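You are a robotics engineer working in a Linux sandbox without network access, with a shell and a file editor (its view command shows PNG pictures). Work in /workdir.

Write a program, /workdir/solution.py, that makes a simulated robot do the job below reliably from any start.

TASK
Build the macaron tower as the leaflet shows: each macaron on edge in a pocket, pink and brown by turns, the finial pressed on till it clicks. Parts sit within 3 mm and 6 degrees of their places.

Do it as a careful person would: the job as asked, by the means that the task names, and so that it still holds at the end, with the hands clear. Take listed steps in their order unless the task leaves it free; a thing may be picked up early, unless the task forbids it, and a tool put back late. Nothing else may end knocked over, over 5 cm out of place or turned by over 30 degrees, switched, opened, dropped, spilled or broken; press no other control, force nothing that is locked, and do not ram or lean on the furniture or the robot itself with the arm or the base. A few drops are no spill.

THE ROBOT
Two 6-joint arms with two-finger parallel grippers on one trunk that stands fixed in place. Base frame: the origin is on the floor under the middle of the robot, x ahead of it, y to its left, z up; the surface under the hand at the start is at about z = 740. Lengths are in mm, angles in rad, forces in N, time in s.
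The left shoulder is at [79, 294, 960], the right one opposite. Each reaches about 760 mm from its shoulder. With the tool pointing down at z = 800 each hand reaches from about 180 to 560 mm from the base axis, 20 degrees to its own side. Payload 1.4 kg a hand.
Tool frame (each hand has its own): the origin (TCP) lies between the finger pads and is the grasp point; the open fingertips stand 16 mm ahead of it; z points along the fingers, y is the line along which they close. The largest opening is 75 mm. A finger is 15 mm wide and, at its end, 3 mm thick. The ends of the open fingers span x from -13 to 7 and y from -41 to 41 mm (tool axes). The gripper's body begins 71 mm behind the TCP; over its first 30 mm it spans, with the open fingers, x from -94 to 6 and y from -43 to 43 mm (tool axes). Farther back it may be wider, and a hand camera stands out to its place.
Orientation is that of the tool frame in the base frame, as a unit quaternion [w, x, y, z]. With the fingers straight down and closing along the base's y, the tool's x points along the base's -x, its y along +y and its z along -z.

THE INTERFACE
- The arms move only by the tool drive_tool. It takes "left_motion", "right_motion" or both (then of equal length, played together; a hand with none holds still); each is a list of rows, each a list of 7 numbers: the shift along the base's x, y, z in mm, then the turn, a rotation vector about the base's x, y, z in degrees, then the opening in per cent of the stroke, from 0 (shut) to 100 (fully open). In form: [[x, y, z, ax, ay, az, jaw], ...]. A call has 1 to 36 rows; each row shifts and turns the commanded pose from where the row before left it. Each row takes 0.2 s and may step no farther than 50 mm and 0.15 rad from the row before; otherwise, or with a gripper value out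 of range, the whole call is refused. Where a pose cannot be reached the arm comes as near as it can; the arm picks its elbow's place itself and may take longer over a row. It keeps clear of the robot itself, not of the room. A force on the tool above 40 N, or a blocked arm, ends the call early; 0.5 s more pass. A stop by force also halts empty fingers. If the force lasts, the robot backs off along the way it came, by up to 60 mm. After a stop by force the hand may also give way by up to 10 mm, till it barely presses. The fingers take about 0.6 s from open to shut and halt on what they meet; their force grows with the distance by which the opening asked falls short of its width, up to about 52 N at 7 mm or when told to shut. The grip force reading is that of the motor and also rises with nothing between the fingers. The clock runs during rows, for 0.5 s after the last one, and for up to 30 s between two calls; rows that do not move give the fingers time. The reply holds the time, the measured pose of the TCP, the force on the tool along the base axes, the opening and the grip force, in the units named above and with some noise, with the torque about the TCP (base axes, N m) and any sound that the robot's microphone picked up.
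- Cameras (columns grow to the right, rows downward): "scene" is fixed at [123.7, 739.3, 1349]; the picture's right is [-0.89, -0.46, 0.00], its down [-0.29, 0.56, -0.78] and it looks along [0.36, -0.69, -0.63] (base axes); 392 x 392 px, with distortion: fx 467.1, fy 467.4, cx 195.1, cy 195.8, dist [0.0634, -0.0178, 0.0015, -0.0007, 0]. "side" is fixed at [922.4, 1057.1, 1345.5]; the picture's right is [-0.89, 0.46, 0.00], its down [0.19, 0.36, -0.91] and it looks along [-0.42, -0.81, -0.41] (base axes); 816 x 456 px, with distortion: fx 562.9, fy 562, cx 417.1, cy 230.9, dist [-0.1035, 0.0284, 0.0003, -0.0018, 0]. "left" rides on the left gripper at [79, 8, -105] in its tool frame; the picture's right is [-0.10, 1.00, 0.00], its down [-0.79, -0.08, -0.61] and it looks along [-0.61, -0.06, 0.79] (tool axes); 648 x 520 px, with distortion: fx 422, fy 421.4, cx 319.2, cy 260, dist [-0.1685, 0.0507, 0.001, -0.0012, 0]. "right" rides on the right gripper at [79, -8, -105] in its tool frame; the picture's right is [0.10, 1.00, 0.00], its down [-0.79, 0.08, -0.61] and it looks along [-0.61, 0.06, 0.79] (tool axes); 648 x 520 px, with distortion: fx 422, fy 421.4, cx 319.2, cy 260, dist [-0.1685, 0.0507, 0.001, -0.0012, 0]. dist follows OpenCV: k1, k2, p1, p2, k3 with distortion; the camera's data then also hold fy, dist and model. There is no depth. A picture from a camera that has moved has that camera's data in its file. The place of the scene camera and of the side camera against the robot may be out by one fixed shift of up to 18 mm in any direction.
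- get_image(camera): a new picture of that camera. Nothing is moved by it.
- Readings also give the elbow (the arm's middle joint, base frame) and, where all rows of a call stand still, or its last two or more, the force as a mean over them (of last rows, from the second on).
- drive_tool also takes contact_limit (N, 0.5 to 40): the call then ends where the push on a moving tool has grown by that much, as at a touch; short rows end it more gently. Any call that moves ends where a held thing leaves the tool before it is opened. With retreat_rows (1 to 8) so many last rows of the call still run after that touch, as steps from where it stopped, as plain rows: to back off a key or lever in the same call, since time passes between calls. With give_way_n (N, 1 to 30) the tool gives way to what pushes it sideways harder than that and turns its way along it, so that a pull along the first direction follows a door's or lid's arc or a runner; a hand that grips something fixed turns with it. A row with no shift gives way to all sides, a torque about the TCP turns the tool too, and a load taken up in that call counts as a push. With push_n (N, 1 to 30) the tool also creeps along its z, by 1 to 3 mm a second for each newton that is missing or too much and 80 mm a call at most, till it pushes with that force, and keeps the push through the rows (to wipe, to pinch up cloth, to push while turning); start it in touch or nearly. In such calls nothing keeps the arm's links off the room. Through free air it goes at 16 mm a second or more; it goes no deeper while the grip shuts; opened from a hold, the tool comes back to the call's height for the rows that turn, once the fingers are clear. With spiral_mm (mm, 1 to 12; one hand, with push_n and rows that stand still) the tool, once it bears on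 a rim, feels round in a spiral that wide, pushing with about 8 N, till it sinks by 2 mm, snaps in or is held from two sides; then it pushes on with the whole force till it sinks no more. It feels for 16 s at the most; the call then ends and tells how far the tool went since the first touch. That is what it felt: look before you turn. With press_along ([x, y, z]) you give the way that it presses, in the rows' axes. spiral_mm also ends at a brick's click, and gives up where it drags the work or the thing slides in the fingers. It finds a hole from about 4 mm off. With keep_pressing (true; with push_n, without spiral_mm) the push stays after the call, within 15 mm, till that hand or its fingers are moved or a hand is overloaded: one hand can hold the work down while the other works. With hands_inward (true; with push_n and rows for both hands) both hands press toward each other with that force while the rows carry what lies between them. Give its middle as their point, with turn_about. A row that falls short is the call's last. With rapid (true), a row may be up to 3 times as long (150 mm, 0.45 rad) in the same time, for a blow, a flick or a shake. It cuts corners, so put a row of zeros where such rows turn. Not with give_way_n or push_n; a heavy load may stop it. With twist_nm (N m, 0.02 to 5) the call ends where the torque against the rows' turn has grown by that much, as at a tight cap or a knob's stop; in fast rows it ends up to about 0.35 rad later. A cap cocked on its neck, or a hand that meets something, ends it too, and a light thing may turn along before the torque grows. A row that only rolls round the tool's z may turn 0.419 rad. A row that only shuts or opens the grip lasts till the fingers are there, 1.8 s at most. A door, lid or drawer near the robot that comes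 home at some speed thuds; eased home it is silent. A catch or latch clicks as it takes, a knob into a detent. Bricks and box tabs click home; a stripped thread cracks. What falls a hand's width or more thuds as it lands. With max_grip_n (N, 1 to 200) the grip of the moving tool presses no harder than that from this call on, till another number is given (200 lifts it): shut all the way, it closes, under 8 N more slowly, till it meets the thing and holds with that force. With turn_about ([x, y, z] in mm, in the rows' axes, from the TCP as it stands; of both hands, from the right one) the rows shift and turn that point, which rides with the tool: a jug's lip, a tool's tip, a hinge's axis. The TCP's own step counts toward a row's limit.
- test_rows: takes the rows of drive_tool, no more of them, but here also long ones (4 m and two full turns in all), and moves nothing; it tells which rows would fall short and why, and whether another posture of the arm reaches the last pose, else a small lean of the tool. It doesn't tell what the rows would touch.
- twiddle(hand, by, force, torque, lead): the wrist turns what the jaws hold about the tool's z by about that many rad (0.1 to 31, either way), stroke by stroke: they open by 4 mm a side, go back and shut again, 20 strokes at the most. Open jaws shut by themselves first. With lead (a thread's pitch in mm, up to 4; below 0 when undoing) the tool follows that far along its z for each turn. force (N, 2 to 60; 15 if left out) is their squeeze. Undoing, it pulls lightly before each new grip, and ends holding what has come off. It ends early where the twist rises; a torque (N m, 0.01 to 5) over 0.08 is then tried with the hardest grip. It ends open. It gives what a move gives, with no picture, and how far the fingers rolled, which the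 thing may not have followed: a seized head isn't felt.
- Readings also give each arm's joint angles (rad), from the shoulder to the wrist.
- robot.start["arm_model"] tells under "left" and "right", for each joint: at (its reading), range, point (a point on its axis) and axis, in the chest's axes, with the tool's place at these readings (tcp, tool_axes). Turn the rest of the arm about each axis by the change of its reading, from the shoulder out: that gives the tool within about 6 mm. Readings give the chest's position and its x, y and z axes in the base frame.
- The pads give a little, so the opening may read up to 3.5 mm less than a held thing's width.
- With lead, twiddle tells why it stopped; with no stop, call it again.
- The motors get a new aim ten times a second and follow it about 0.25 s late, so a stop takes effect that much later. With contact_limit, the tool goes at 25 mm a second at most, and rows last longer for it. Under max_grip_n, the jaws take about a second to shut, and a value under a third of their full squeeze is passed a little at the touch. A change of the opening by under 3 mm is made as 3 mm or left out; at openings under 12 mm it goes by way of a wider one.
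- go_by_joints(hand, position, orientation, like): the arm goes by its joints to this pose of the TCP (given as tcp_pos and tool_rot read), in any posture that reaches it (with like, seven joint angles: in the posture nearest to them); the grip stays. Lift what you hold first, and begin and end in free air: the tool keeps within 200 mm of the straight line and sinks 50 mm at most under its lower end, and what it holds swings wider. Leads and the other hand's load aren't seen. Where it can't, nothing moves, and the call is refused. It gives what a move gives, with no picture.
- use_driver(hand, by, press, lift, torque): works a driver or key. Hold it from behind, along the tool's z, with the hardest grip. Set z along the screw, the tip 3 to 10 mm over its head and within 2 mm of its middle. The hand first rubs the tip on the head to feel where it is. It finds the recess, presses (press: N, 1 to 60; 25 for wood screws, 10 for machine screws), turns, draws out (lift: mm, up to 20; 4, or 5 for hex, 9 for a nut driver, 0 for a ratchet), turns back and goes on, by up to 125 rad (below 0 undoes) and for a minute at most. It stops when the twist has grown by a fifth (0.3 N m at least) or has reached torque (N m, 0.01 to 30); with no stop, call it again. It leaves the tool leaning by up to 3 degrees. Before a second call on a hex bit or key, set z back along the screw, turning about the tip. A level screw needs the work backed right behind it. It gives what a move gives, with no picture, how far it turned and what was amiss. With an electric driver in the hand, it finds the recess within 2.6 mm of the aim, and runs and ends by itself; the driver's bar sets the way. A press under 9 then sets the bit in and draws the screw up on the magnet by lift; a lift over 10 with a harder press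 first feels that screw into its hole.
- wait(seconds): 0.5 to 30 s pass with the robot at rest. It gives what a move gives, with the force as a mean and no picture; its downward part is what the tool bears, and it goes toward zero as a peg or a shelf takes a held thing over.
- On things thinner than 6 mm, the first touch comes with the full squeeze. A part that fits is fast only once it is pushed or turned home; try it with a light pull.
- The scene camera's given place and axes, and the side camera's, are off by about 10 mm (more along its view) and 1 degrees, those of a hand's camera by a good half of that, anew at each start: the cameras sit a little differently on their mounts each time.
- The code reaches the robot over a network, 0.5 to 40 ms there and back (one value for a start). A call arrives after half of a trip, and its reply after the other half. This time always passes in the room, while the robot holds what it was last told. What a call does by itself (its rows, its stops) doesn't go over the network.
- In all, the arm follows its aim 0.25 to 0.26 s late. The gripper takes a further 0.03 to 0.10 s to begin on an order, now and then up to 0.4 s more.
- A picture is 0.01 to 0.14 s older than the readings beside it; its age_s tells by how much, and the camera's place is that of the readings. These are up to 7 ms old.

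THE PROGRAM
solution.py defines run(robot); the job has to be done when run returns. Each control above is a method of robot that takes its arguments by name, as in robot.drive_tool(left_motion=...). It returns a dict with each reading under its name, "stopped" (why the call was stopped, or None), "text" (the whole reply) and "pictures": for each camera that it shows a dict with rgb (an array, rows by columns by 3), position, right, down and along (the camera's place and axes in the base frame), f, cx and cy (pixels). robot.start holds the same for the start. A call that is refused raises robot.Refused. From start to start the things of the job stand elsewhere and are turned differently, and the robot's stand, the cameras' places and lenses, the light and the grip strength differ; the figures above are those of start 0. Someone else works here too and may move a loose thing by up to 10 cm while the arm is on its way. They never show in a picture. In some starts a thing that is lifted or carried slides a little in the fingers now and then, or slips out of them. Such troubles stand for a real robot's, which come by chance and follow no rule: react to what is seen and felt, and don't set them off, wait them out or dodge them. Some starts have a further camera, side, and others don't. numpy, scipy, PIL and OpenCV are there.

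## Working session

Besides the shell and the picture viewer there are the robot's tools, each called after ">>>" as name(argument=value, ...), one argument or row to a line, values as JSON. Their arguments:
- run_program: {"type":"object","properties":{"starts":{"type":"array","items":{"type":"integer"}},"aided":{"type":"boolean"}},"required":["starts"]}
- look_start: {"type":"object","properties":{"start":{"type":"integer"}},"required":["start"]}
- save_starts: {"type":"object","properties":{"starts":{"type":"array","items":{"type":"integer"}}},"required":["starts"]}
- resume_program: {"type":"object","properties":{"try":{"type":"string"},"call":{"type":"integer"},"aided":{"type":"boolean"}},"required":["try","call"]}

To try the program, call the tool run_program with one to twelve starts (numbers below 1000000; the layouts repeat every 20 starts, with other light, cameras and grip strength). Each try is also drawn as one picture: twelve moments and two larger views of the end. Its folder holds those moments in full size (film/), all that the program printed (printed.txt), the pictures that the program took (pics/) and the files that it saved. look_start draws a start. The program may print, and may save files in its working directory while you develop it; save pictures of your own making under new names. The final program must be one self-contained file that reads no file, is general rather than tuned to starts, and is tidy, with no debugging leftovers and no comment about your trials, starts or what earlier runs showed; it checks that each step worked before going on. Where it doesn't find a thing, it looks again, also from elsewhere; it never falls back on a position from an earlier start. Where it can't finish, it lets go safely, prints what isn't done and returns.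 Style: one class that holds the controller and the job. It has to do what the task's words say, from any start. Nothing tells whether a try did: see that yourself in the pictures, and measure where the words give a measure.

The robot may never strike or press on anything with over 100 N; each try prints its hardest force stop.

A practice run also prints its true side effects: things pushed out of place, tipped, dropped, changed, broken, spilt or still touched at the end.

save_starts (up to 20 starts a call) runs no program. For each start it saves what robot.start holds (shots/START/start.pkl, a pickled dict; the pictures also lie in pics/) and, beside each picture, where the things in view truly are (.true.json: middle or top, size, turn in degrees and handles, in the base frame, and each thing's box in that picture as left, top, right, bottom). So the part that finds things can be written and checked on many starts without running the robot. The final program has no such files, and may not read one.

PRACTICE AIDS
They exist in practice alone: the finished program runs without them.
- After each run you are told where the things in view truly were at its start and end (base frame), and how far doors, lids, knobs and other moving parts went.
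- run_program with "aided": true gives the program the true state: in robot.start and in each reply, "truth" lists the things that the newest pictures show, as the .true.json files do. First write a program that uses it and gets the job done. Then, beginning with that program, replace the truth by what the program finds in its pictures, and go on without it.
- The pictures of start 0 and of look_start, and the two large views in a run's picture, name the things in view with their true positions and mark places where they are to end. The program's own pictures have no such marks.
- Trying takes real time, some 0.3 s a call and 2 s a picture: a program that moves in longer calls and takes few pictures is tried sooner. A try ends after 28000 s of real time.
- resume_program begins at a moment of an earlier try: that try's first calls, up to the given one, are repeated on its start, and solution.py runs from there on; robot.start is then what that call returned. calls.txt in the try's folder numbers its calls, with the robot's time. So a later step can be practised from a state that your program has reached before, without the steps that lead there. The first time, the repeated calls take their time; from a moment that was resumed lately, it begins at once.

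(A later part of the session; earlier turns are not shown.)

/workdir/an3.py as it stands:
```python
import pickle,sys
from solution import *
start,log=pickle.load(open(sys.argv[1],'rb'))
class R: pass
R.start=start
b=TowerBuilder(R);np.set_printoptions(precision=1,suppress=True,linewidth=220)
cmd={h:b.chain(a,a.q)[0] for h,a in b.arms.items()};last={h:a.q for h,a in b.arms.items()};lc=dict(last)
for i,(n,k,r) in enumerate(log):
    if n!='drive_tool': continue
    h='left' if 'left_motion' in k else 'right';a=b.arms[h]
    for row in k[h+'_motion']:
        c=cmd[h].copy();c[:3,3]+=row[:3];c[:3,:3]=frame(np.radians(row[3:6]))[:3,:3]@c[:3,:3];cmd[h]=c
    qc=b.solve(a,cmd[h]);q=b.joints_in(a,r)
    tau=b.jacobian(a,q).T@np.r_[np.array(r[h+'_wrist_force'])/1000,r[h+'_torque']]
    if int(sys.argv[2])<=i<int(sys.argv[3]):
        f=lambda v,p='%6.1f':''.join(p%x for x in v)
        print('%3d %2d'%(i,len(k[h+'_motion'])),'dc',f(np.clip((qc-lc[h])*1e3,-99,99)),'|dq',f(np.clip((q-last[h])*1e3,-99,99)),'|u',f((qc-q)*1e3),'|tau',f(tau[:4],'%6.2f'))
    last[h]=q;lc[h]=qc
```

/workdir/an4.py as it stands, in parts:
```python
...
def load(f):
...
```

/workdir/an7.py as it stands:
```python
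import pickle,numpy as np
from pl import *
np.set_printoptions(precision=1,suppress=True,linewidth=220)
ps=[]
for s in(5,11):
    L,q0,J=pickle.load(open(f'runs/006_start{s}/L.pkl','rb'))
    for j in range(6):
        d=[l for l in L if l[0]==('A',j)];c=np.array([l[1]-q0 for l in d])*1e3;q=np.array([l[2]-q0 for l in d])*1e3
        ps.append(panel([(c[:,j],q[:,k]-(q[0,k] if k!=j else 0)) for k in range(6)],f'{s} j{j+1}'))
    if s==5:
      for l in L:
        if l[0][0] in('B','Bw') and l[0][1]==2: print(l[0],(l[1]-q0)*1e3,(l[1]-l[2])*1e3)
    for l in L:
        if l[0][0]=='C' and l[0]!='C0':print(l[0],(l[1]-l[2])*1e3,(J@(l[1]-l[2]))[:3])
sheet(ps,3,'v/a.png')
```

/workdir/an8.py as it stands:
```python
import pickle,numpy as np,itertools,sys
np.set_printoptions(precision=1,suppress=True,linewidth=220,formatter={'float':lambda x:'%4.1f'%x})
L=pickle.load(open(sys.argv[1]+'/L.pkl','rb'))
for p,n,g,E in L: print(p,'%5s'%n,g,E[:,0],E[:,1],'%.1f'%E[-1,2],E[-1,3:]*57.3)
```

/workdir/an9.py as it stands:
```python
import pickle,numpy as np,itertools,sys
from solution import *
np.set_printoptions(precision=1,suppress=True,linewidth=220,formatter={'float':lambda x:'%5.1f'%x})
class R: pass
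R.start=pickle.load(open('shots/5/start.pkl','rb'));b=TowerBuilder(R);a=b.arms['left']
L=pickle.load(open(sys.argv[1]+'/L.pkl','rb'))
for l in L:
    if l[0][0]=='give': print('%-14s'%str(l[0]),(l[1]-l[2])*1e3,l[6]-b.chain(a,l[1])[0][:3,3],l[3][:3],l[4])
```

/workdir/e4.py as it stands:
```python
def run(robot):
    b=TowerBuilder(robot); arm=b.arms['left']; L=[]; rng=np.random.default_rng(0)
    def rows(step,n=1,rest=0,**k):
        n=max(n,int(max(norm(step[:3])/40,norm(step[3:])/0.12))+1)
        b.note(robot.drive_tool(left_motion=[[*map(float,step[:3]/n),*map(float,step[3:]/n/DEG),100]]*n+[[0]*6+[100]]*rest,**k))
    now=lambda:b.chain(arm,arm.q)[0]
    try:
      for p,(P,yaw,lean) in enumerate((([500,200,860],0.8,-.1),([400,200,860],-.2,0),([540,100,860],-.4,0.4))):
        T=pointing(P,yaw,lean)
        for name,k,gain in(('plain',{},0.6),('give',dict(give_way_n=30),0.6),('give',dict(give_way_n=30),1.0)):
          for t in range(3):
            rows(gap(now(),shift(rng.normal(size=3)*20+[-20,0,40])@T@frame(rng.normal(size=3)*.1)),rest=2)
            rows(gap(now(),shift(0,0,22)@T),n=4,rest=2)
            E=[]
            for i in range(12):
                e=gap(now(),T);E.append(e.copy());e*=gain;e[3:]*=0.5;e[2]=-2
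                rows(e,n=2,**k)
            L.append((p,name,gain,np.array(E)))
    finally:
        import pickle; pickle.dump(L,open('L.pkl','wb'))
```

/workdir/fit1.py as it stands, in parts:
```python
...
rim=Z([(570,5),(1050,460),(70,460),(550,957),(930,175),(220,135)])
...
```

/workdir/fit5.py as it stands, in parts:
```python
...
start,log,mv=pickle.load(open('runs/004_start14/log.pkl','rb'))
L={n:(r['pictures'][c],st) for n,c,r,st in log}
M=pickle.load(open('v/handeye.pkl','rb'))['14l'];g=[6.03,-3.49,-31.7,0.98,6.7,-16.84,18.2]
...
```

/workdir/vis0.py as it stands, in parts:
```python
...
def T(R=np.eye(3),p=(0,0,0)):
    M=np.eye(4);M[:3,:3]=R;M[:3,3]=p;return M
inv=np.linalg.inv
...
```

```bash
cd /workdir; mkdir -p old; mv e1.py e2.py e3.py e3b.py e4.py an2.py an3.py an4.py an7.py an8.py an9.py fit1.py fit3.py fit5.py mont.py old/ 2>/dev/null; cp -r src old/src0
cat > src/00_head.py <<'EOF'
"""Builds the macaron tower of the leaflet with two soft arms and their hand cameras.

Lengths are in mm, angles in rad and poses are 4 x 4 matrices. Every part is a body of
revolution about its own z axis. The joint readings only bring a hand near its work: each
grasp and each placing is steered by fitting the known shapes to that hand's pictures.
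"""
import itertools
from types import SimpleNamespace

import cv2
import numpy as np
from numpy.linalg import inv, norm
from scipy.optimize import least_squares

X, Y, Z = np.eye(3)
DEG = np.pi / 180


def frame(turn=(0, 0, 0), place=(0, 0, 0)):
    """A pose from a rotation vector (or matrix) and a position."""
    pose = np.eye(4)
    turn = np.asarray(turn, float)
    pose[:3, :3] = turn if turn.ndim == 2 else cv2.Rodrigues(turn)[0]
    pose[:3, 3] = place
    return pose


def shift(*place):
    return frame(place=np.ravel(place))


def gap(a, b):
    """Shift and turn, along the outer axes, that lead from pose a to pose b."""
    return np.r_[b[:3, 3] - a[:3, 3], cv2.Rodrigues(b[:3, :3] @ a[:3, :3].T)[0].ravel()]


def moved(pose, step):
    """The pose after such a shift and turn."""
    return frame(frame(step[3:])[:3, :3] @ pose[:3, :3], pose[:3, 3] + step[:3])


def apply(pose, points):
    return np.asarray(points, float) @ pose[:3, :3].T + pose[:3, 3]


def unit(v):
    return v / (norm(v, axis=-1, keepdims=True) + 1e-12)


def heading(v):
    return np.arctan2(v[1], v[0])


def wrap(angle, period=2 * np.pi):
    return (angle + period / 2) % period - period / 2


def pointing(place, yaw=0.0, lean=0.0):
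    """Tool pose, fingers down, with its camera behind it as seen along yaw; lean tips the fingers that way."""
    return shift(place) @ frame(yaw * Z) @ frame((np.pi - lean) * Y)


def lying(place, yaw):
    """Pose of a body whose axis is level and points along yaw."""
    return shift(place) @ frame(yaw * Z) @ frame(np.pi / 2 * Y)


def blur(image, sigma):
    return cv2.GaussianBlur(image, (0, 0), sigma)


def sample(image, pixels):
    """Image values between the pixels."""
    at = np.clip(pixels, -9, 9999).astype(np.float32).reshape(-1, pixels.shape[-2], 2)
    return cv2.remap(image, at, None, cv2.INTER_LINEAR, borderMode=cv2.BORDER_REPLICATE).reshape(pixels.shape[:-1])


def solid(*profile):
    """A convex body of revolution from its (radius, height) corners, listed upward."""
    corners = np.array([(0, profile[0][1]), *profile, (0, profile[-1][1])], float)
    sides = np.diff(corners, axis=0)
    normals = unit(sides @ [[0, -1], [1, 0]])
    ring = np.exp(2j * np.pi * np.arange(48) / 48)
    skin = np.array([(r * at.real, r * at.imag, z) for r, z in profile for at in ring])
    return SimpleNamespace(normals=normals, offsets=(normals * corners[:-1]).sum(1), skin=skin,
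                           size=norm(corners, axis=1).max())


def post(radius, low, high):
    return solid((radius, low), (radius, high))


def ball(radius, height, squash=1.0):
    return solid(*[(radius * np.cos(a), height + squash * radius * np.sin(a)) for a in np.linspace(-1.45, 1.45, 13)])


EOF
cat > src/10_const.py <<'EOF'
class TowerBuilder:
    STROKE = 75.0
    LEVER = np.array([450.0, 400, 350, 250, 170, 80])  # tool travel per rad of each joint, roughly

    # The tiers, measured from the top of their plates. Pockets lie on a ring, the first one along x.
    TIERS = {"large tier": dict(pockets=8, ring=76.0, rim=98.0, base=25.0),
             "medium tier": dict(pockets=6, ring=56.0, rim=77.0, base=3.0),
             "small tier": dict(pockets=3, ring=33.0, rim=55.0, base=3.0)}
    POCKET, WALL, WALL_TOP = (12.2, 19.4), 2.5, 9.0  # inner half sizes along and across the ring's radius
    COLUMN, COLUMN_TOP, PEG_TOP = 11.0, 51.0, 65.0
    RADIUS, THICK, TRAY_FLOOR = 20.5, 22.0, 4.0  # of a macaron, and where it stands in its tray
    HUES = {"pink": 16 * DEG, "brown": 41 * DEG, "gold": 70 * DEG, "yellow": 78 * DEG, "green": 112 * DEG}

    # A finger's cross sections: tool z, x of its far edge, thickness. Its near side is flat.
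    FINGER = np.array([(16, -3.5, 1.0), (-16.8, -29.2, 6.7), (-45, -51.3, 18.2), (-60, -63, 22.5)])
    FINGER_SIDE = 6.0

    def __init__(self, robot):
        self.robot = robot
        self.reply = robot.start
        self.random = np.random.default_rng(0)
        self.table = 740.0
        self.things, self.sightings = [], []
        self.left, self.right = self.arms = [self.make_arm(hand) for hand in ("left", "right")]

EOF
cat > src/20_arm.py <<'EOF'
    # ---------------------------------------------------------------- arm model

    def make_arm(self, hand):
        """The arm's chain, laid out at the posture where its forearm and tool point straight ahead."""
        start = self.robot.start
        model, used = start["arm_model"][hand], [0, 1, 3, 4, 5, 6]
        chest = np.array(start["chest position"])
        at, axes = np.array(model["at"])[used], unit(np.array(model["axis"])[used])
        points = np.array(model["point"])[used] + chest
        zero = np.array([0, 0, np.pi / 2, 0, np.pi / 2, 0])
        turned, pivots, signs = np.eye(4), [], []
        for point, axis, angle, along in zip(points, axes, zero - at, (Z, Y, Y, Y, Z, X)):
            pivots.append(apply(turned, point))
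            signs.append(np.sign(turned[:3, :3] @ axis @ along))
            turned = turned @ shift(point) @ frame(axis * angle) @ shift(-point)
        pivots.append(apply(turned, np.array(model["tcp"]) + chest))
        pivots[4] = pivots[5] = np.array([pivots[4][0], pivots[4][1], pivots[5][2]])
        arm = SimpleNamespace(name=hand, side=1 if hand == "left" else -1, base=pivots[0], zero=zero,
                              links=np.diff(pivots, axis=0) * [1, 0, 1], signs=np.array(signs),
                              limits=np.array(model["range"])[used], errors=np.zeros(16), held=None, grasp=None,
                              jaw=self.STROKE, width=start[hand + "_width"])
        arm.q = self.solve(arm, self.read_pose(arm, start))
        arm.mount = inv(self.read_pose(arm, start)) @ self.camera_pose(start["pictures"][hand])
        arm.eye = arm.mount.copy()
        return arm

    @staticmethod
    def read_pose(arm, reply):
        w, *v = reply[arm.name + "_tool_rot"]
        return frame(2 * np.arctan2(norm(v), w) * unit(np.array(v)), reply[arm.name + "_tcp_pos"])

    @staticmethod
    def camera_pose(picture):
        u, _, v = np.linalg.svd(np.array([picture["right"], picture["down"], picture["along"]]).T)
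        return frame(u @ v, picture["position"])

    @staticmethod
    def chain(arm, q):
        """Tool pose, joint axes and joint places of the ideal arm at the joint angles q."""
        turn, place, axes, places = np.eye(3), arm.base, [], []
        for axis, sign, angle, link in zip((Z, Y, Y, Y, Z, X), arm.signs, q - arm.zero, arm.links):
            axes.append(turn @ axis * sign)
            places.append(place)
            turn = turn @ cv2.Rodrigues(axis * sign * angle)[0]
            place = place + turn @ link
        return frame(turn @ np.array([[0, 0, 1], [0, 1, 0], [-1, 0, 0]]), place), np.array(axes), np.array(places)

    @staticmethod
    def solve(arm, tool):
        """Joint angles of the ideal arm for a tool pose; beyond its reach the elbow is straight."""
        turn = tool[:3, :3] @ np.array([[0, 0, -1], [0, 1, 0], [1, 0, 0]])
        wrist = tool[:3, 3] - turn @ arm.links[5] - arm.base
        yaw = heading(wrist)
        c, s = np.cos(yaw), np.sin(yaw)
        rest = np.array([[c, s, 0], [-s, c, 0], [0, 0, 1]]) @ turn
        pitch = np.arctan2(-rest[2, 0], rest[0, 0])
        offset, upper, fore, last = arm.links[:4, 0] - 1j * arm.links[:4, 2]
        span = np.hypot(*wrist[:2]) - 1j * wrist[2] - offset - last * np.exp(1j * pitch)
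        bend = (abs(span) ** 2 - abs(upper) ** 2 - abs(fore) ** 2) / (2 * abs(upper) * abs(fore))
        elbow = np.arccos(min(max(bend, -1), 1)) - np.angle(fore / upper)
        shoulder = np.angle(span) - np.angle(upper + fore * np.exp(1j * elbow))
        angles = [yaw, wrap(shoulder), elbow, wrap(pitch - shoulder - elbow), np.arcsin(min(max(rest[1, 0], -1), 1)),
                  np.arctan2(-rest[1, 2], rest[1, 1])]
        return arm.zero + arm.signs * angles

    @staticmethod
    def slack(arm, q):
        """How far the joints are from their limits, and the elbow from being straight."""
        return min((q - arm.limits[:, 0]).min(), (arm.limits[:, 1] - q).min(), (q[2] - 0.55) / 2)

    def weight_torques(self, arm, q):
        """Roughly what gravity asks of the four joints that sag, in N m, beyond a middling posture."""
        tool, axes, places = self.chain(arm, q)
        masses = np.array([1.3, 1.0, 0.5, 0.9])
        middles = np.array([places[1:3].mean(0), places[2:4].mean(0), places[4], apply(tool, (-35, 0, -100))])
        levers = [masses[first:] @ (middles[first:] - places[joint]) for first, joint in ((0, 1), (1, 2), (2, 3), (3, 4))]
        return np.array([axis[1] * lever[0] - axis[0] * lever[1] for axis, lever in zip(axes[1:], levers)]) / 102 - [8.5, 4.5, 0, 0]

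    def misreading(self, arm, q, errors):
        """True minus read joint angles: an offset for each joint, and the sag under gravity."""
        return errors[:6] + np.r_[0, errors[6:10] * self.weight_torques(arm, q), 0]

    def hand_at(self, arm, q=None, errors=None):
        """Where the fingers truly are at these readings."""
        q, errors = arm.q if q is None else q, arm.errors if errors is None else errors
        return self.chain(arm, q + self.misreading(arm, q, errors))[0] @ frame(errors[13:], errors[10:13])

    def readings_for(self, arm, hand):
        """The readings at which the fingers truly are at this pose."""
        true = self.solve(arm, hand @ inv(frame(arm.errors[13:], arm.errors[10:13])))
        return true - self.misreading(arm, true - arm.errors[:6], arm.errors)

EOF
cat > src/40_see.py <<'EOF'
    # ---------------------------------------------------------------- pictures

    def look(self, arm):
        """A new picture from the hand's camera."""
        return self.make_view(arm, self.robot.get_image(camera=arm.name)["pictures"][arm.name])

    def make_view(self, arm, picture):
        arm.q = self.solve(arm, self.camera_pose(picture) @ inv(arm.mount))
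        rgb = blur(picture["rgb"].astype(np.float32), 0.7)
        coarse = np.log(rgb[::4, ::4].reshape(-1, 3) + 4)
        cast = coarse - coarse.mean(1, keepdims=True)
        plain = (np.abs(cast).max(1) < 0.16) & (coarse.mean(1) > np.percentile(coarse.mean(1), 40)) & (coarse.max(1) < 5.5)
        red, green, blue = np.moveaxis(rgb * np.exp(-np.median(cast[plain], axis=0)).astype(np.float32), 2, 0)
        grey = (red + green + blue) / 3
        view = SimpleNamespace(arm=arm, q=arm.q.copy(), width=arm.width, grey=grey, light=np.log(grey + 8), masks={},
                               tint=np.dstack([(red - green) * 0.7071, (red + green - 2 * blue) * 0.4082]),
                               focal=np.array([picture["f"], picture.get("fy", picture["f"])]),
                               centre=np.array([picture["cx"], picture["cy"]]),
                               lens=np.array(picture.get("dist", np.zeros(5)), float))
        return self.place_view(view)

    def place_view(self, view):
        """Works out where the camera was, and which pixels the gripper leaves free."""
        view.pose = self.hand_at(view.arm, view.q) @ view.arm.eye
        hidden = np.zeros(view.grey.shape, np.uint8)
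        hidden[int(0.8 * len(hidden)):] = 1
        for finger in np.split(self.finger_points(view.width, np.linspace(16, -46, 14)), 2):
            pixels = self.project(self.from_hand(view), finger).reshape(14, -1, 2)
            for slab in zip(pixels, pixels[1:]):
                cv2.fillConvexPoly(hidden, cv2.convexHull(np.vstack(slab).round().astype(np.int32)), 1)
        view.free = 1 - cv2.dilate(hidden, np.ones((9, 9), np.uint8)).astype(np.float32)
        view.free[:4] = view.free[:, :4] = view.free[:, -4:] = 0
        return view

    @staticmethod
    def from_hand(view):
        """The same picture, with the hand's frame in place of the room's."""
        return SimpleNamespace(**{**vars(view), "pose": view.arm.eye})

    @staticmethod
    def project(view, points):
        seen = (points - view.pose[:3, 3]) @ view.pose[:3, :3]
        flat = np.clip(seen[..., :2] / np.maximum(seen[..., 2:], 1), -3, 3)
        k1, k2, p1, p2, k3 = view.lens
        x, y, r = flat[..., 0], flat[..., 1], (flat ** 2).sum(-1)
        radial = 1 + r * (k1 + r * (k2 + r * k3))
        bent = [x * radial + 2 * p1 * x * y + p2 * (r + 2 * x * x), y * radial + p1 * (r + 2 * y * y) + 2 * p2 * x * y]
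        return np.stack(bent, -1) * view.focal + view.centre

    @staticmethod
    def point_at(view, pixel, height):
        """Where the ray through a pixel is at this height."""
        matrix = np.c_[np.diag(view.focal), view.centre].tolist() + [[0, 0, 1]]
        flat = cv2.undistortPoints(np.array([[pixel]], float), np.array(matrix), view.lens).ravel()
        ray = view.pose[:3, :3] @ np.r_[flat, 1]
        return view.pose[:3, 3] + ray * (height - view.pose[2, 3]) / min(ray[2], -0.05)

    def shade(self, view, colour):
        """How much of this colour each pixel has, measured against grey."""
        return view.tint @ np.float32([np.cos(self.HUES[colour]), np.sin(self.HUES[colour])])

    def mask(self, view, colour):
        """The pixels of this colour."""
        if colour not in view.masks:
            a, b = np.moveaxis(blur(view.tint, 0.8), 2, 0)
            strong = np.hypot(a, b) > 0.17 * (view.grey + 8) + 1.5
            view.masks[colour] = strong & (np.abs(wrap(np.arctan2(b, a) - self.HUES[colour])) < 14 * DEG) & (view.free > 0)
        return view.masks[colour]

    def blobs(self, view, colour, height):
        """Pixel, place at this height and seen area in square mm of each patch of this colour."""
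        scale = view.focal[0] / max(view.pose[2, 3] - height, 100)
        brush = cv2.getStructuringElement(cv2.MORPH_ELLIPSE, (2 * int(2.5 * scale) + 1,) * 2)
        whole = cv2.morphologyEx(self.mask(view, colour).astype(np.uint8), cv2.MORPH_CLOSE, brush)
        _, _, stats, pixels = cv2.connectedComponentsWithStats(whole)
        for count, pixel in zip(stats[1:, cv2.CC_STAT_AREA], pixels[1:]):
            if count >= 25:
                place = self.point_at(view, pixel, height)
                yield pixel, place, count * (norm(place - view.pose[:3, 3]) / view.focal[0]) ** 2

    # ---------------------------------------------------------------- fitting shapes to pictures

    def snap(self, view, image, edges, reach, strong, ridge=0.0):
        """Finds each edge in the image within reach pixels: a rise toward its bright side, or a bright ridge."""
        points, along, bright = edges
        pixels = self.project(view, points)
        normals = unit(self.project(view, points + 0.2 * along) - pixels) @ [[0, 1], [-1, 0]]
        spread = ((self.project(view, points + 0.2 * bright) - pixels) * normals).sum(1) / 0.2
        normals *= np.sign(spread)[:, None]
        half = np.maximum(np.abs(spread) * ridge, 2)[:, None] if ridge else 0.9
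        steps = np.arange(-np.ceil(2 * reach) - 1, np.ceil(2 * reach) + 2) / 2
        sideways = normals @ [[0, 1.5], [-1.5, 0]]
        low, middle, high = (sum(sample(image, (pixels + side * sideways)[:, None] + (steps + out * half)[..., None]
                                        * normals[:, None]) for side in (-1, 0, 1)) / 3 for out in (-1, 0, 1))
        rise = middle - np.maximum(low, high) + (2 * middle - low - high) / 4 if ridge else high - low
        before, here, after = rise[:, :-2], rise[:, 1:-1], rise[:, 2:]
        merit = np.where((here > before) & (here >= after), np.minimum(here, 3 * strong), 0)
        merit *= 1 - 0.6 * (steps[1:-1] / steps[-1]) ** 2
        best = np.arange(len(points)), merit.argmax(1)
        bend = np.minimum(before[best] - 2 * here[best] + after[best], -1e-9)
        offsets = steps[1:-1][best[1]] + np.clip((before[best] - after[best]) / bend / 4, -0.5, 0.5)
        weights = np.where(merit[best] > strong / 5, np.minimum(here[best] / strong, 1), 0)
        return SimpleNamespace(view=view, points=points, pixels=pixels + offsets[:, None] * normals, normals=normals,
                               weights=weights)

    def adjust(self, pose, matches, expected, doubt, tolerance):
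        """Moves the pose so that its edges meet the matches; gives it with its support and its information."""
        own = [apply(inv(pose), match.points) for match in matches]
        weights = np.concatenate([match.weights for match in matches])

        def misses(at):
            return np.concatenate([((self.project(match.view, apply(at, points)) - match.pixels) * match.normals).sum(1)
                                   for match, points in zip(matches, own)])

        miss = misses(pose)
        slopes = np.stack([(misses(moved(pose, step)) - miss) * 1e4 for step in np.eye(6) * 1e-4], 1)
        for _ in range(3):
            trust = weights / (tolerance * (1 + (miss / tolerance) ** 2)) ** 2
            information = slopes.T @ (slopes * trust[:, None])
            pull = gap(pose, expected) / doubt ** 2 - slopes.T @ (trust * miss)
            pose = moved(pose, np.linalg.solve(information + np.diag(doubt ** -2.0), pull))
            miss = misses(pose)
        return pose, (weights * (np.abs(miss) < max(tolerance, 1.2))).sum(), information

    def pocket_edges(self, tier, lines):
        """Points, directions and bright sides of lines on top of the pockets' walls: (inset, side) each."""
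        half = np.array(self.POCKET)
        edges = []
        for (inset, side), sign, (across, along, count) in itertools.product(lines, (-1, 1), ((X, Y, 7), (Y, X, 4))):
            for at in np.linspace(-1, 1, count) * (half @ along[:2] - 3.5):
                place = tier.ring * X + self.WALL_TOP * Z + sign * (half @ across[:2] + inset) * across + at * along
                edges.append((place, along, sign * side * across))
        turns = [frame(2 * np.pi * k / tier.pockets * Z)[:3, :3] for k in range(tier.pockets)]
        return np.concatenate([np.array(edges) @ turn.T for turn in turns]).transpose(1, 0, 2)

    def make_tier(self, name, pose=None):
        tier = SimpleNamespace(name=name, pose=pose, colour=None, **self.TIERS[name])
        tier.parts = [post(tier.rim, -tier.base, 0), post(self.COLUMN, 0, self.COLUMN_TOP), post(6, 0, self.PEG_TOP)]
        tier.solids = tier.parts + [post(tier.rim, 0, self.WALL_TOP)]
        tier.ridges = self.pocket_edges(tier, [(self.WALL / 2, 1)])
        out = np.array([(np.cos(a), np.sin(a), 0) for a in np.arange(0, 2 * np.pi, 7 / tier.rim)])
        tier.edges = np.hstack([self.pocket_edges(tier, [(0, 1), (self.WALL, -1)]), [out * tier.rim, np.cross(Z, out), -out]])
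        return tier

    @staticmethod
    def distance(points, things, bodies="solids"):
        """How far each point is, at the least, from these things; below zero inside them."""
        nearest = np.full(points.shape[:-1], 999.0)
        for thing in things:
            own = apply(inv(thing.pose), points)
            flat = np.stack([np.hypot(own[..., 0], own[..., 1]), own[..., 2]], -1)
            for body in getattr(thing, bodies):
                nearest = np.minimum(nearest, (flat @ body.normals.T - body.offsets).max(-1))
        return nearest

    def in_sight(self, view, points, others, margin=1.5):
        """Which of the points neither the gripper nor one of these things hides."""
        rays = points[:, None] + unit(view.pose[:3, 3] - points)[:, None] * np.arange(4, 120, 3.5)[:, None]
        free = sample(view.free, self.project(view, points)) > 0.99
        near = [thing for thing in others if norm(points - thing.pose[:3, 3], axis=1).min() < 190]
        free[free] = self.distance(rays[free], near, "parts").min(1) > margin
        return free

    def fit_tier(self, tier, views, start, doubt, reach, others=()):
        """The tier's pose near start: first by its walls as bright ridges, then by their edges and its rim."""
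        pose, doubt = start, np.array(doubt, float)
        others = [*others, SimpleNamespace(pose=start, parts=tier.parts[1:])]
        stages = [(tier.ridges, far, 0.9 * self.WALL) for far in (9, 6, 4, 2.5) if far <= max(reach, 2.5)]
        share, support, information = 0.0, 0.0, np.zeros((6, 6))
        for (points, along, bright), far, ridge in stages + [(tier.edges, 1.1, 0), (tier.edges, 0.9, 0)]:
            matches, others[-1].pose = [], pose
            edges = np.array([apply(pose, points), along @ pose[:3, :3].T, bright @ pose[:3, :3].T])
            for view in views:
                scale = view.focal[0] / norm(pose[:3, 3] - view.pose[:3, 3])
                seen = self.in_sight(view, edges[0], others)
                if seen.sum() > 5:
                    matches.append(self.snap(view, view.light, edges[:, seen], far * scale, 0.08 if ridge else 0.05, ridge))
            if not matches:
                break
            pose, agreeing, information = self.adjust(pose, matches, start, doubt, max(0.3 * far * scale, 0.7))
            if ridge:
                support, share = agreeing, agreeing / sum(len(match.points) for match in matches)
        return SimpleNamespace(pose=pose, support=support, share=share, information=information)

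    def finger_points(self, width, levels):
        """Points on both fingers' cross sections at these levels along the tool."""
        far, thick = (np.interp(-levels, -self.FINGER[:, 0], column) for column in self.FINGER.T[1:])
        return np.array([(x, side * (width / 2 + y), z) for side in (-1, 1) for z, back, deep in zip(levels, far, thick)
                         for x in np.linspace(back, self.FINGER_SIDE, 5) for y in (0, deep)])

    def finger_edges(self, width):
        """The open fingers' outlines as the hand's camera sees them."""
        (tip, far, thin), (knee, back, thick), (root, _, thickest), _ = self.FINGER
        edges = []
        for side in (-1, 1):
            near, inner = self.FINGER_SIDE, side * width / 2
            corners = np.array([(near, inner + side * thickest, root), (near, inner + side * thick, knee),
                                (near, inner + side * thin, tip), (near, inner, tip), (far, inner, tip), (back, inner, knee)])
            for a, b, count, bright in zip(corners, corners[1:], (8, 10, 2, 4, 10), (side * Y, side * Y, Z, Z, -X)):
                edges += [(a + (b - a) * at, unit(b - a), bright) for at in np.linspace(0, 1, count + 2)[1:-1]]
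        return np.array(edges).transpose(1, 0, 2)

    def find_fingers(self, arm, views):
        """Finds where the camera sits against the fingers, from pictures of the open hand."""
        view = self.from_hand(views[0])
        light = np.mean([view.light for view in views], axis=0)
        points, along, bright = edges = self.finger_edges(arm.width)
        normals, soft = self.snap(view, light, edges, 1, 0.1).normals, blur(light, 2)
        shifts = np.mgrid[-18:19:1.5, -18:19:1.5, -24:25:2].reshape(3, -1).T @ arm.eye[:3, :3].T
        pixels = self.project(view, points + shifts[:, None])
        rise = sample(soft, pixels + 2.5 * normals) - sample(soft, pixels - 2.5 * normals)
        pose = shift(shifts[np.clip(rise, -0.3, 0.3).sum(1).argmax()])
        grey = np.mean([view.grey / view.grey.mean() for view in views], axis=0)
        for reach in (6, 4, 3, 2):
            match = self.snap(view, grey, (apply(pose, points), along, bright), reach, 0.08)
            pose, support, _ = self.adjust(pose, [match], np.eye(4), np.repeat([8, 0.01], 3), reach / 3)
        if support < len(points) / 3:
            raise RuntimeError(f"the {arm.name} camera doesn't show its fingers")
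        arm.eye = inv(pose) @ arm.eye
        return support

EOF
cat > src/50_find.py <<'EOF'
    # ---------------------------------------------------------------- finding things

    def spot_tiers(self, view, names, rough):
        """Fits tiers that stand on the table around the gold pegs in a picture; rough allows for a leaning arm."""
        ridges = blur(np.clip(view.light - blur(view.light, 4), -0.1, 0.1), 1.2) * view.free
        doubt = (25, 25, 25, 0.08, 0.08, 0.2) if rough else (8, 8, 4, 0.015, 0.015, 0.2)
        found = []
        for pixel, _, area in self.blobs(view, "gold", self.table + self.PEG_TOP):
            if not 60 < area < 350:
                continue
            fits = []
            for tier in map(self.make_tier, names):
                tries = self.random.normal(size=(1500 if rough else 300, 4)) * [0.4 * doubt[2], *[0.6 * doubt[3]] * 2, 9]
                middle = (self.COLUMN_TOP + self.PEG_TOP) / 2
                peg = self.point_at(view, pixel, self.table + tier.base + middle)
                ray = unit(peg - view.pose[:3, 3])
                poses = np.array([frame((a, b, 0), peg + ray * far) @ frame(yaw * Z, -middle * Z) for far, a, b, yaw in tries])
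                walls = tier.ridges[0, ::2] @ poses[:, :3, :3].transpose(0, 2, 1) + poses[:, None, :3, 3]
                for best in np.argsort(-sample(ridges, self.project(view, walls)).sum(1))[:3]:
                    fit = self.fit_tier(tier, [view], poses[best], doubt, 6)
                    fit.name, fit.view = tier.name, view
                    fits.append(fit)
            best = max(fits, key=lambda fit: fit.support * fit.share ** 2)
            found.append(best)
        return found

EOF
cat > mk.sh <<'EOF'
#!/bin/bash
# usage: mk.sh [extra files]  -> solution.py ; core.py is the class alone (for offline work)
cd /workdir; cat src/[0-8]*.py > core.py
if [ $# -gt 0 ]; then cat core.py "$@" > solution.py; else cat src/*.py > solution.py; fi
python3 -c "import ast;ast.parse(open('solution.py').read())"
EOF
chmod +x mk.sh; mv src/30_move.py old/; cat src/[0-8]*.py > core.py
cat > t1.py <<'EOF'
from core import *
import pickle,json,time,sys
np.set_printoptions(precision=2,suppress=True,linewidth=200)
for s in range(0,20,2):
    class R: start=pickle.load(open(f'shots/{s}/start.pkl','rb'))
    b=TowerBuilder(R)
    for a in b.arms:
        t=time.time();v=b.make_view(a,R.start['pictures'][a.name]);sup=b.find_fingers(a,[v]);b.place_view(v)
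        o=[]
        for f in b.spot_tiers(v,list(b.TIERS),True): o.append('%s %d %.2f %s'%(f.name[:3],f.support,f.share,f.pose[:3,3].round()))
        print(s,a.name[0],int(sup),gap(a.mount,a.eye)[:3],o,'%.1fs'%(time.time()-t))
    print('      ',[(t['name'][:3],t['centre'][:2]) for t in json.load(open(f'shots/{s}/pics/000_scene.true.json'))['things'] if 'tier' in t['name']])
EOF
python3 t1.py
```

```text
0 l 53 [-5.53 -0.76 -3.39] [] 0.3s
0 r 52 [0.15 0.1  1.98] ['sma 29 0.58 [ 576. -209.  734.]'] 0.4s
       [('lar', [477.0, 40.0]), ('med', [599.0, 363.0])]
2 l 48 [-4.9  -3.69 -4.95] ['lar 23 0.24 [ 453. -149.  761.]', 'sma 7 0.14 [605. 443. 747.]', 'lar 152 1.00 [553.  15. 783.]'] 0.9s
2 r 44 [-2.32  3.87  2.82] ['med 92 0.91 [616. 296. 735.]', 'med 25 0.36 [ 676. -202.  744.]'] 0.7s
       [('lar', [547.0, 40.0]), ('med', [614.0, 313.0])]
4 l 48 [-0.    0.55 -6.27] ['sma 10 0.21 [361. 534. 759.]', 'sma 11 0.19 [369. 458. 728.]', 'lar 15 0.09 [352. 423. 769.]', 'med 21 0.20 [394. 537. 740.]', 'lar 12 0.11 [425. 665. 775.]', 'sma 9 0.19 [507. 694. 739.]', 'sma 6 0.17 [517. 496. 739.]', 'med 23 0.33 [564. 696. 737.]', 'med 25 0.27 [580. 730. 756.]'] 2.7s
4 r 48 [-13.48   7.98  11.47] ['sma 30 0.51 [ 612. -263.  728.]'] 0.5s
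       [('lar', [574.0, -47.0]), ('med', [613.0, 217.0])]
6 l 48 [-2.14 -3.03 -6.93] [] 0.2s
6 r 35 [ 0.81 -0.22 -4.54] ['sma 14 0.26 [ 680. -117.  750.]'] 0.4s
       [('lar', [566.0, -49.0]), ('med', [565.0, 217.0])]
8 l 55 [ -2.44  -3.66 -11.06] ['lar 127 1.00 [463. 103. 762.]', 'sma 4 0.15 [675.  12. 742.]'] 0.7s
8 r 31 [-5.74  5.05  0.58] ['sma 30 0.51 [624. -94. 727.]', 'med 61 0.72 [570. 361. 765.]'] 0.7s
       [('lar', [475.0, 110.0]), ('med', [552.0, 339.0])]
10 l 53 [ 2.14  1.98 -4.51] ['lar 21 0.21 [ 406. -234.  779.]'] 0.5s
10 r 49 [3.27 0.1  0.64] ['sma 22 0.40 [ 558. -285.  752.]'] 0.4s
       [('lar', [474.0, -101.0]), ('med', [548.0, 190.0])]
12 l 56 [-5.86 -0.29 -9.44] ['med 10 0.12 [425. 509. 760.]', 'med 92 1.00 [428. 381. 743.]', 'lar 131 1.00 [393.  83. 771.]'] 0.9s
12 r 52 [-3.09 -3.57 -4.31] ['sma 16 0.32 [ 487. -114.  747.]', 'lar 11 0.07 [573.  15. 771.]'] 0.7s
       [('lar', [394.0, 86.0]), ('med', [432.0, 385.0])]
14 l 54 [-3.96 -4.42 -8.39] ['sma 13 0.29 [ 330. -212.  755.]', 'sma 17 0.44 [ 522. -254.  755.]', 'sma 18 0.39 [639. 154. 734.]'] 1.0s
14 r 54 [ -1.72   0.63 -13.14] ['lar 146 1.00 [379.   8. 777.]', 'sma 18 0.38 [ 507. -214.  746.]'] 0.6s
       [('lar', [362.0, -7.0]), ('med', [437.0, 223.0])]
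16 l 54 [-7.25 -4.42 -1.74] ['med 67 0.95 [508. 433. 750.]', 'lar 120 0.98 [491. 167. 772.]', 'sma 20 0.43 [558. -89. 749.]', 'sma 14 0.24 [672. 257. 750.]'] 1.2s
16 r 51 [ 6.33 -1.75 -7.84] ['med 23 0.22 [556. -74. 749.]', 'lar 14 0.10 [617.  49. 773.]'] 0.8s
       [('lar', [486.0, 163.0]), ('med', [518.0, 430.0])]
18 l 53 [-3.81  2.57 -6.48] ['lar 133 1.00 [301.  61. 765.]', 'lar 5 0.05 [290. -80. 766.]', 'med 123 0.98 [434. 323. 748.]', 'lar 11 0.07 [537. 105. 758.]', 'sma 25 0.74 [ 543. -172.  727.]', 'med 27 0.23 [648. 128. 744.]', 'lar 24 0.17 [626. 154. 764.]'] 2.0s
18 r 51 [-6.53 -2.13 -3.36] ['lar 138 1.00 [319.  59. 778.]', 'lar 14 0.10 [ 409. -238.  764.]', 'sma 24 0.41 [ 594. -174.  745.]'] 1.1s
       [('lar', [313.0, 45.0]), ('med', [430.0, 313.0])]
```

```bash
cd /workdir; cat > dbg.py <<'EOF'
import cv2,numpy as np
from core import apply,inv
def draw(b,v,rgb,pts,col=(0,0,255),s=1,im=None):
    if im is None: im=cv2.resize(np.ascontiguousarray(rgb[...,::-1]),None,fx=s,fy=s,interpolation=cv2.INTER_CUBIC)
    for p in b.project(v,np.asarray(pts,float)):
        if np.abs(p).max()<3000: cv2.circle(im,tuple(int(round(((x+.5)*s-.5)*8)) for x in p),8,col,-1,cv2.LINE_AA,3)
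    return im
EOF
cat > t2.py <<'EOF'
from core import *
from dbg import *
import pickle,json,time,sys
np.set_printoptions(precision=2,suppress=True,linewidth=200)
class R: start=pickle.load(open(f'shots/0/start.pkl','rb'))
b=TowerBuilder(R);a=b.right
log=pickle.load(open('runs/003_start0/log.pkl','rb'));P={x[0]:x[2]['pictures'][x[1]] for x in log}
vs=[b.make_view(a,P[n]) for n in('b0','b1','b2')];b.find_fingers(a,vs);v=b.place_view(vs[2])
for ring in(30,31,32,33,34,35,36,37,38,39,40):
    b.TIERS['small tier'].update(ring=ring,rim=ring+22)
    f=max(b.spot_tiers(v,['small tier'],True),key=lambda f:f.support);print(ring,f.support,f.share,f.pose[:3,3],f.pose[:3,2])
    if f.share>.95: keep=(b.make_tier('small tier'),f.pose)
t,p=keep;im=draw(b,v,P['b2']['rgb'],np.vstack([apply(p,t.edges[0])]+[apply(p,x.skin[::2]) for x in t.parts[1:]]),s=4);cv2.imwrite('v/a.png',im[200:1100,750:1750])
EOF
python3 t2.py
```

```text
30 11.297352 0.19148053 [ 540.85 -207.54  746.9 ] [-0.    0.01  1.  ]
31 13.736288 0.23683256 [ 545.55 -208.54  740.13] [0.02 0.04 1.  ]
32 8.9441185 0.15420894 [ 539.28 -204.43  746.72] [0.04 0.06 1.  ]
33 10.622952 0.18315436 [ 538.28 -208.26  751.44] [0.08 0.07 0.99]
34 26.249971 0.43749952 [ 554.96 -208.43  734.06] [0.1  0.03 0.99]
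35 29.0 0.48333332 [ 544.01 -208.87  742.67] [0.01 0.05 1.  ]
36 34.0 0.5483871 [ 546.14 -208.9   738.65] [0.02 0.05 1.  ]
37 44.0 0.7096774 [ 547.55 -208.76  734.93] [0.04 0.05 1.  ]
38 63.0 1.0 [ 546.69 -208.85  734.89] [0.11 0.04 0.99]
39 64.0 1.0 [ 550.38 -208.53  727.5 ] [0.09 0.06 0.99]
40 60.0 0.9230769 [ 552.21 -208.43  723.08] [0.1  0.06 0.99]
```

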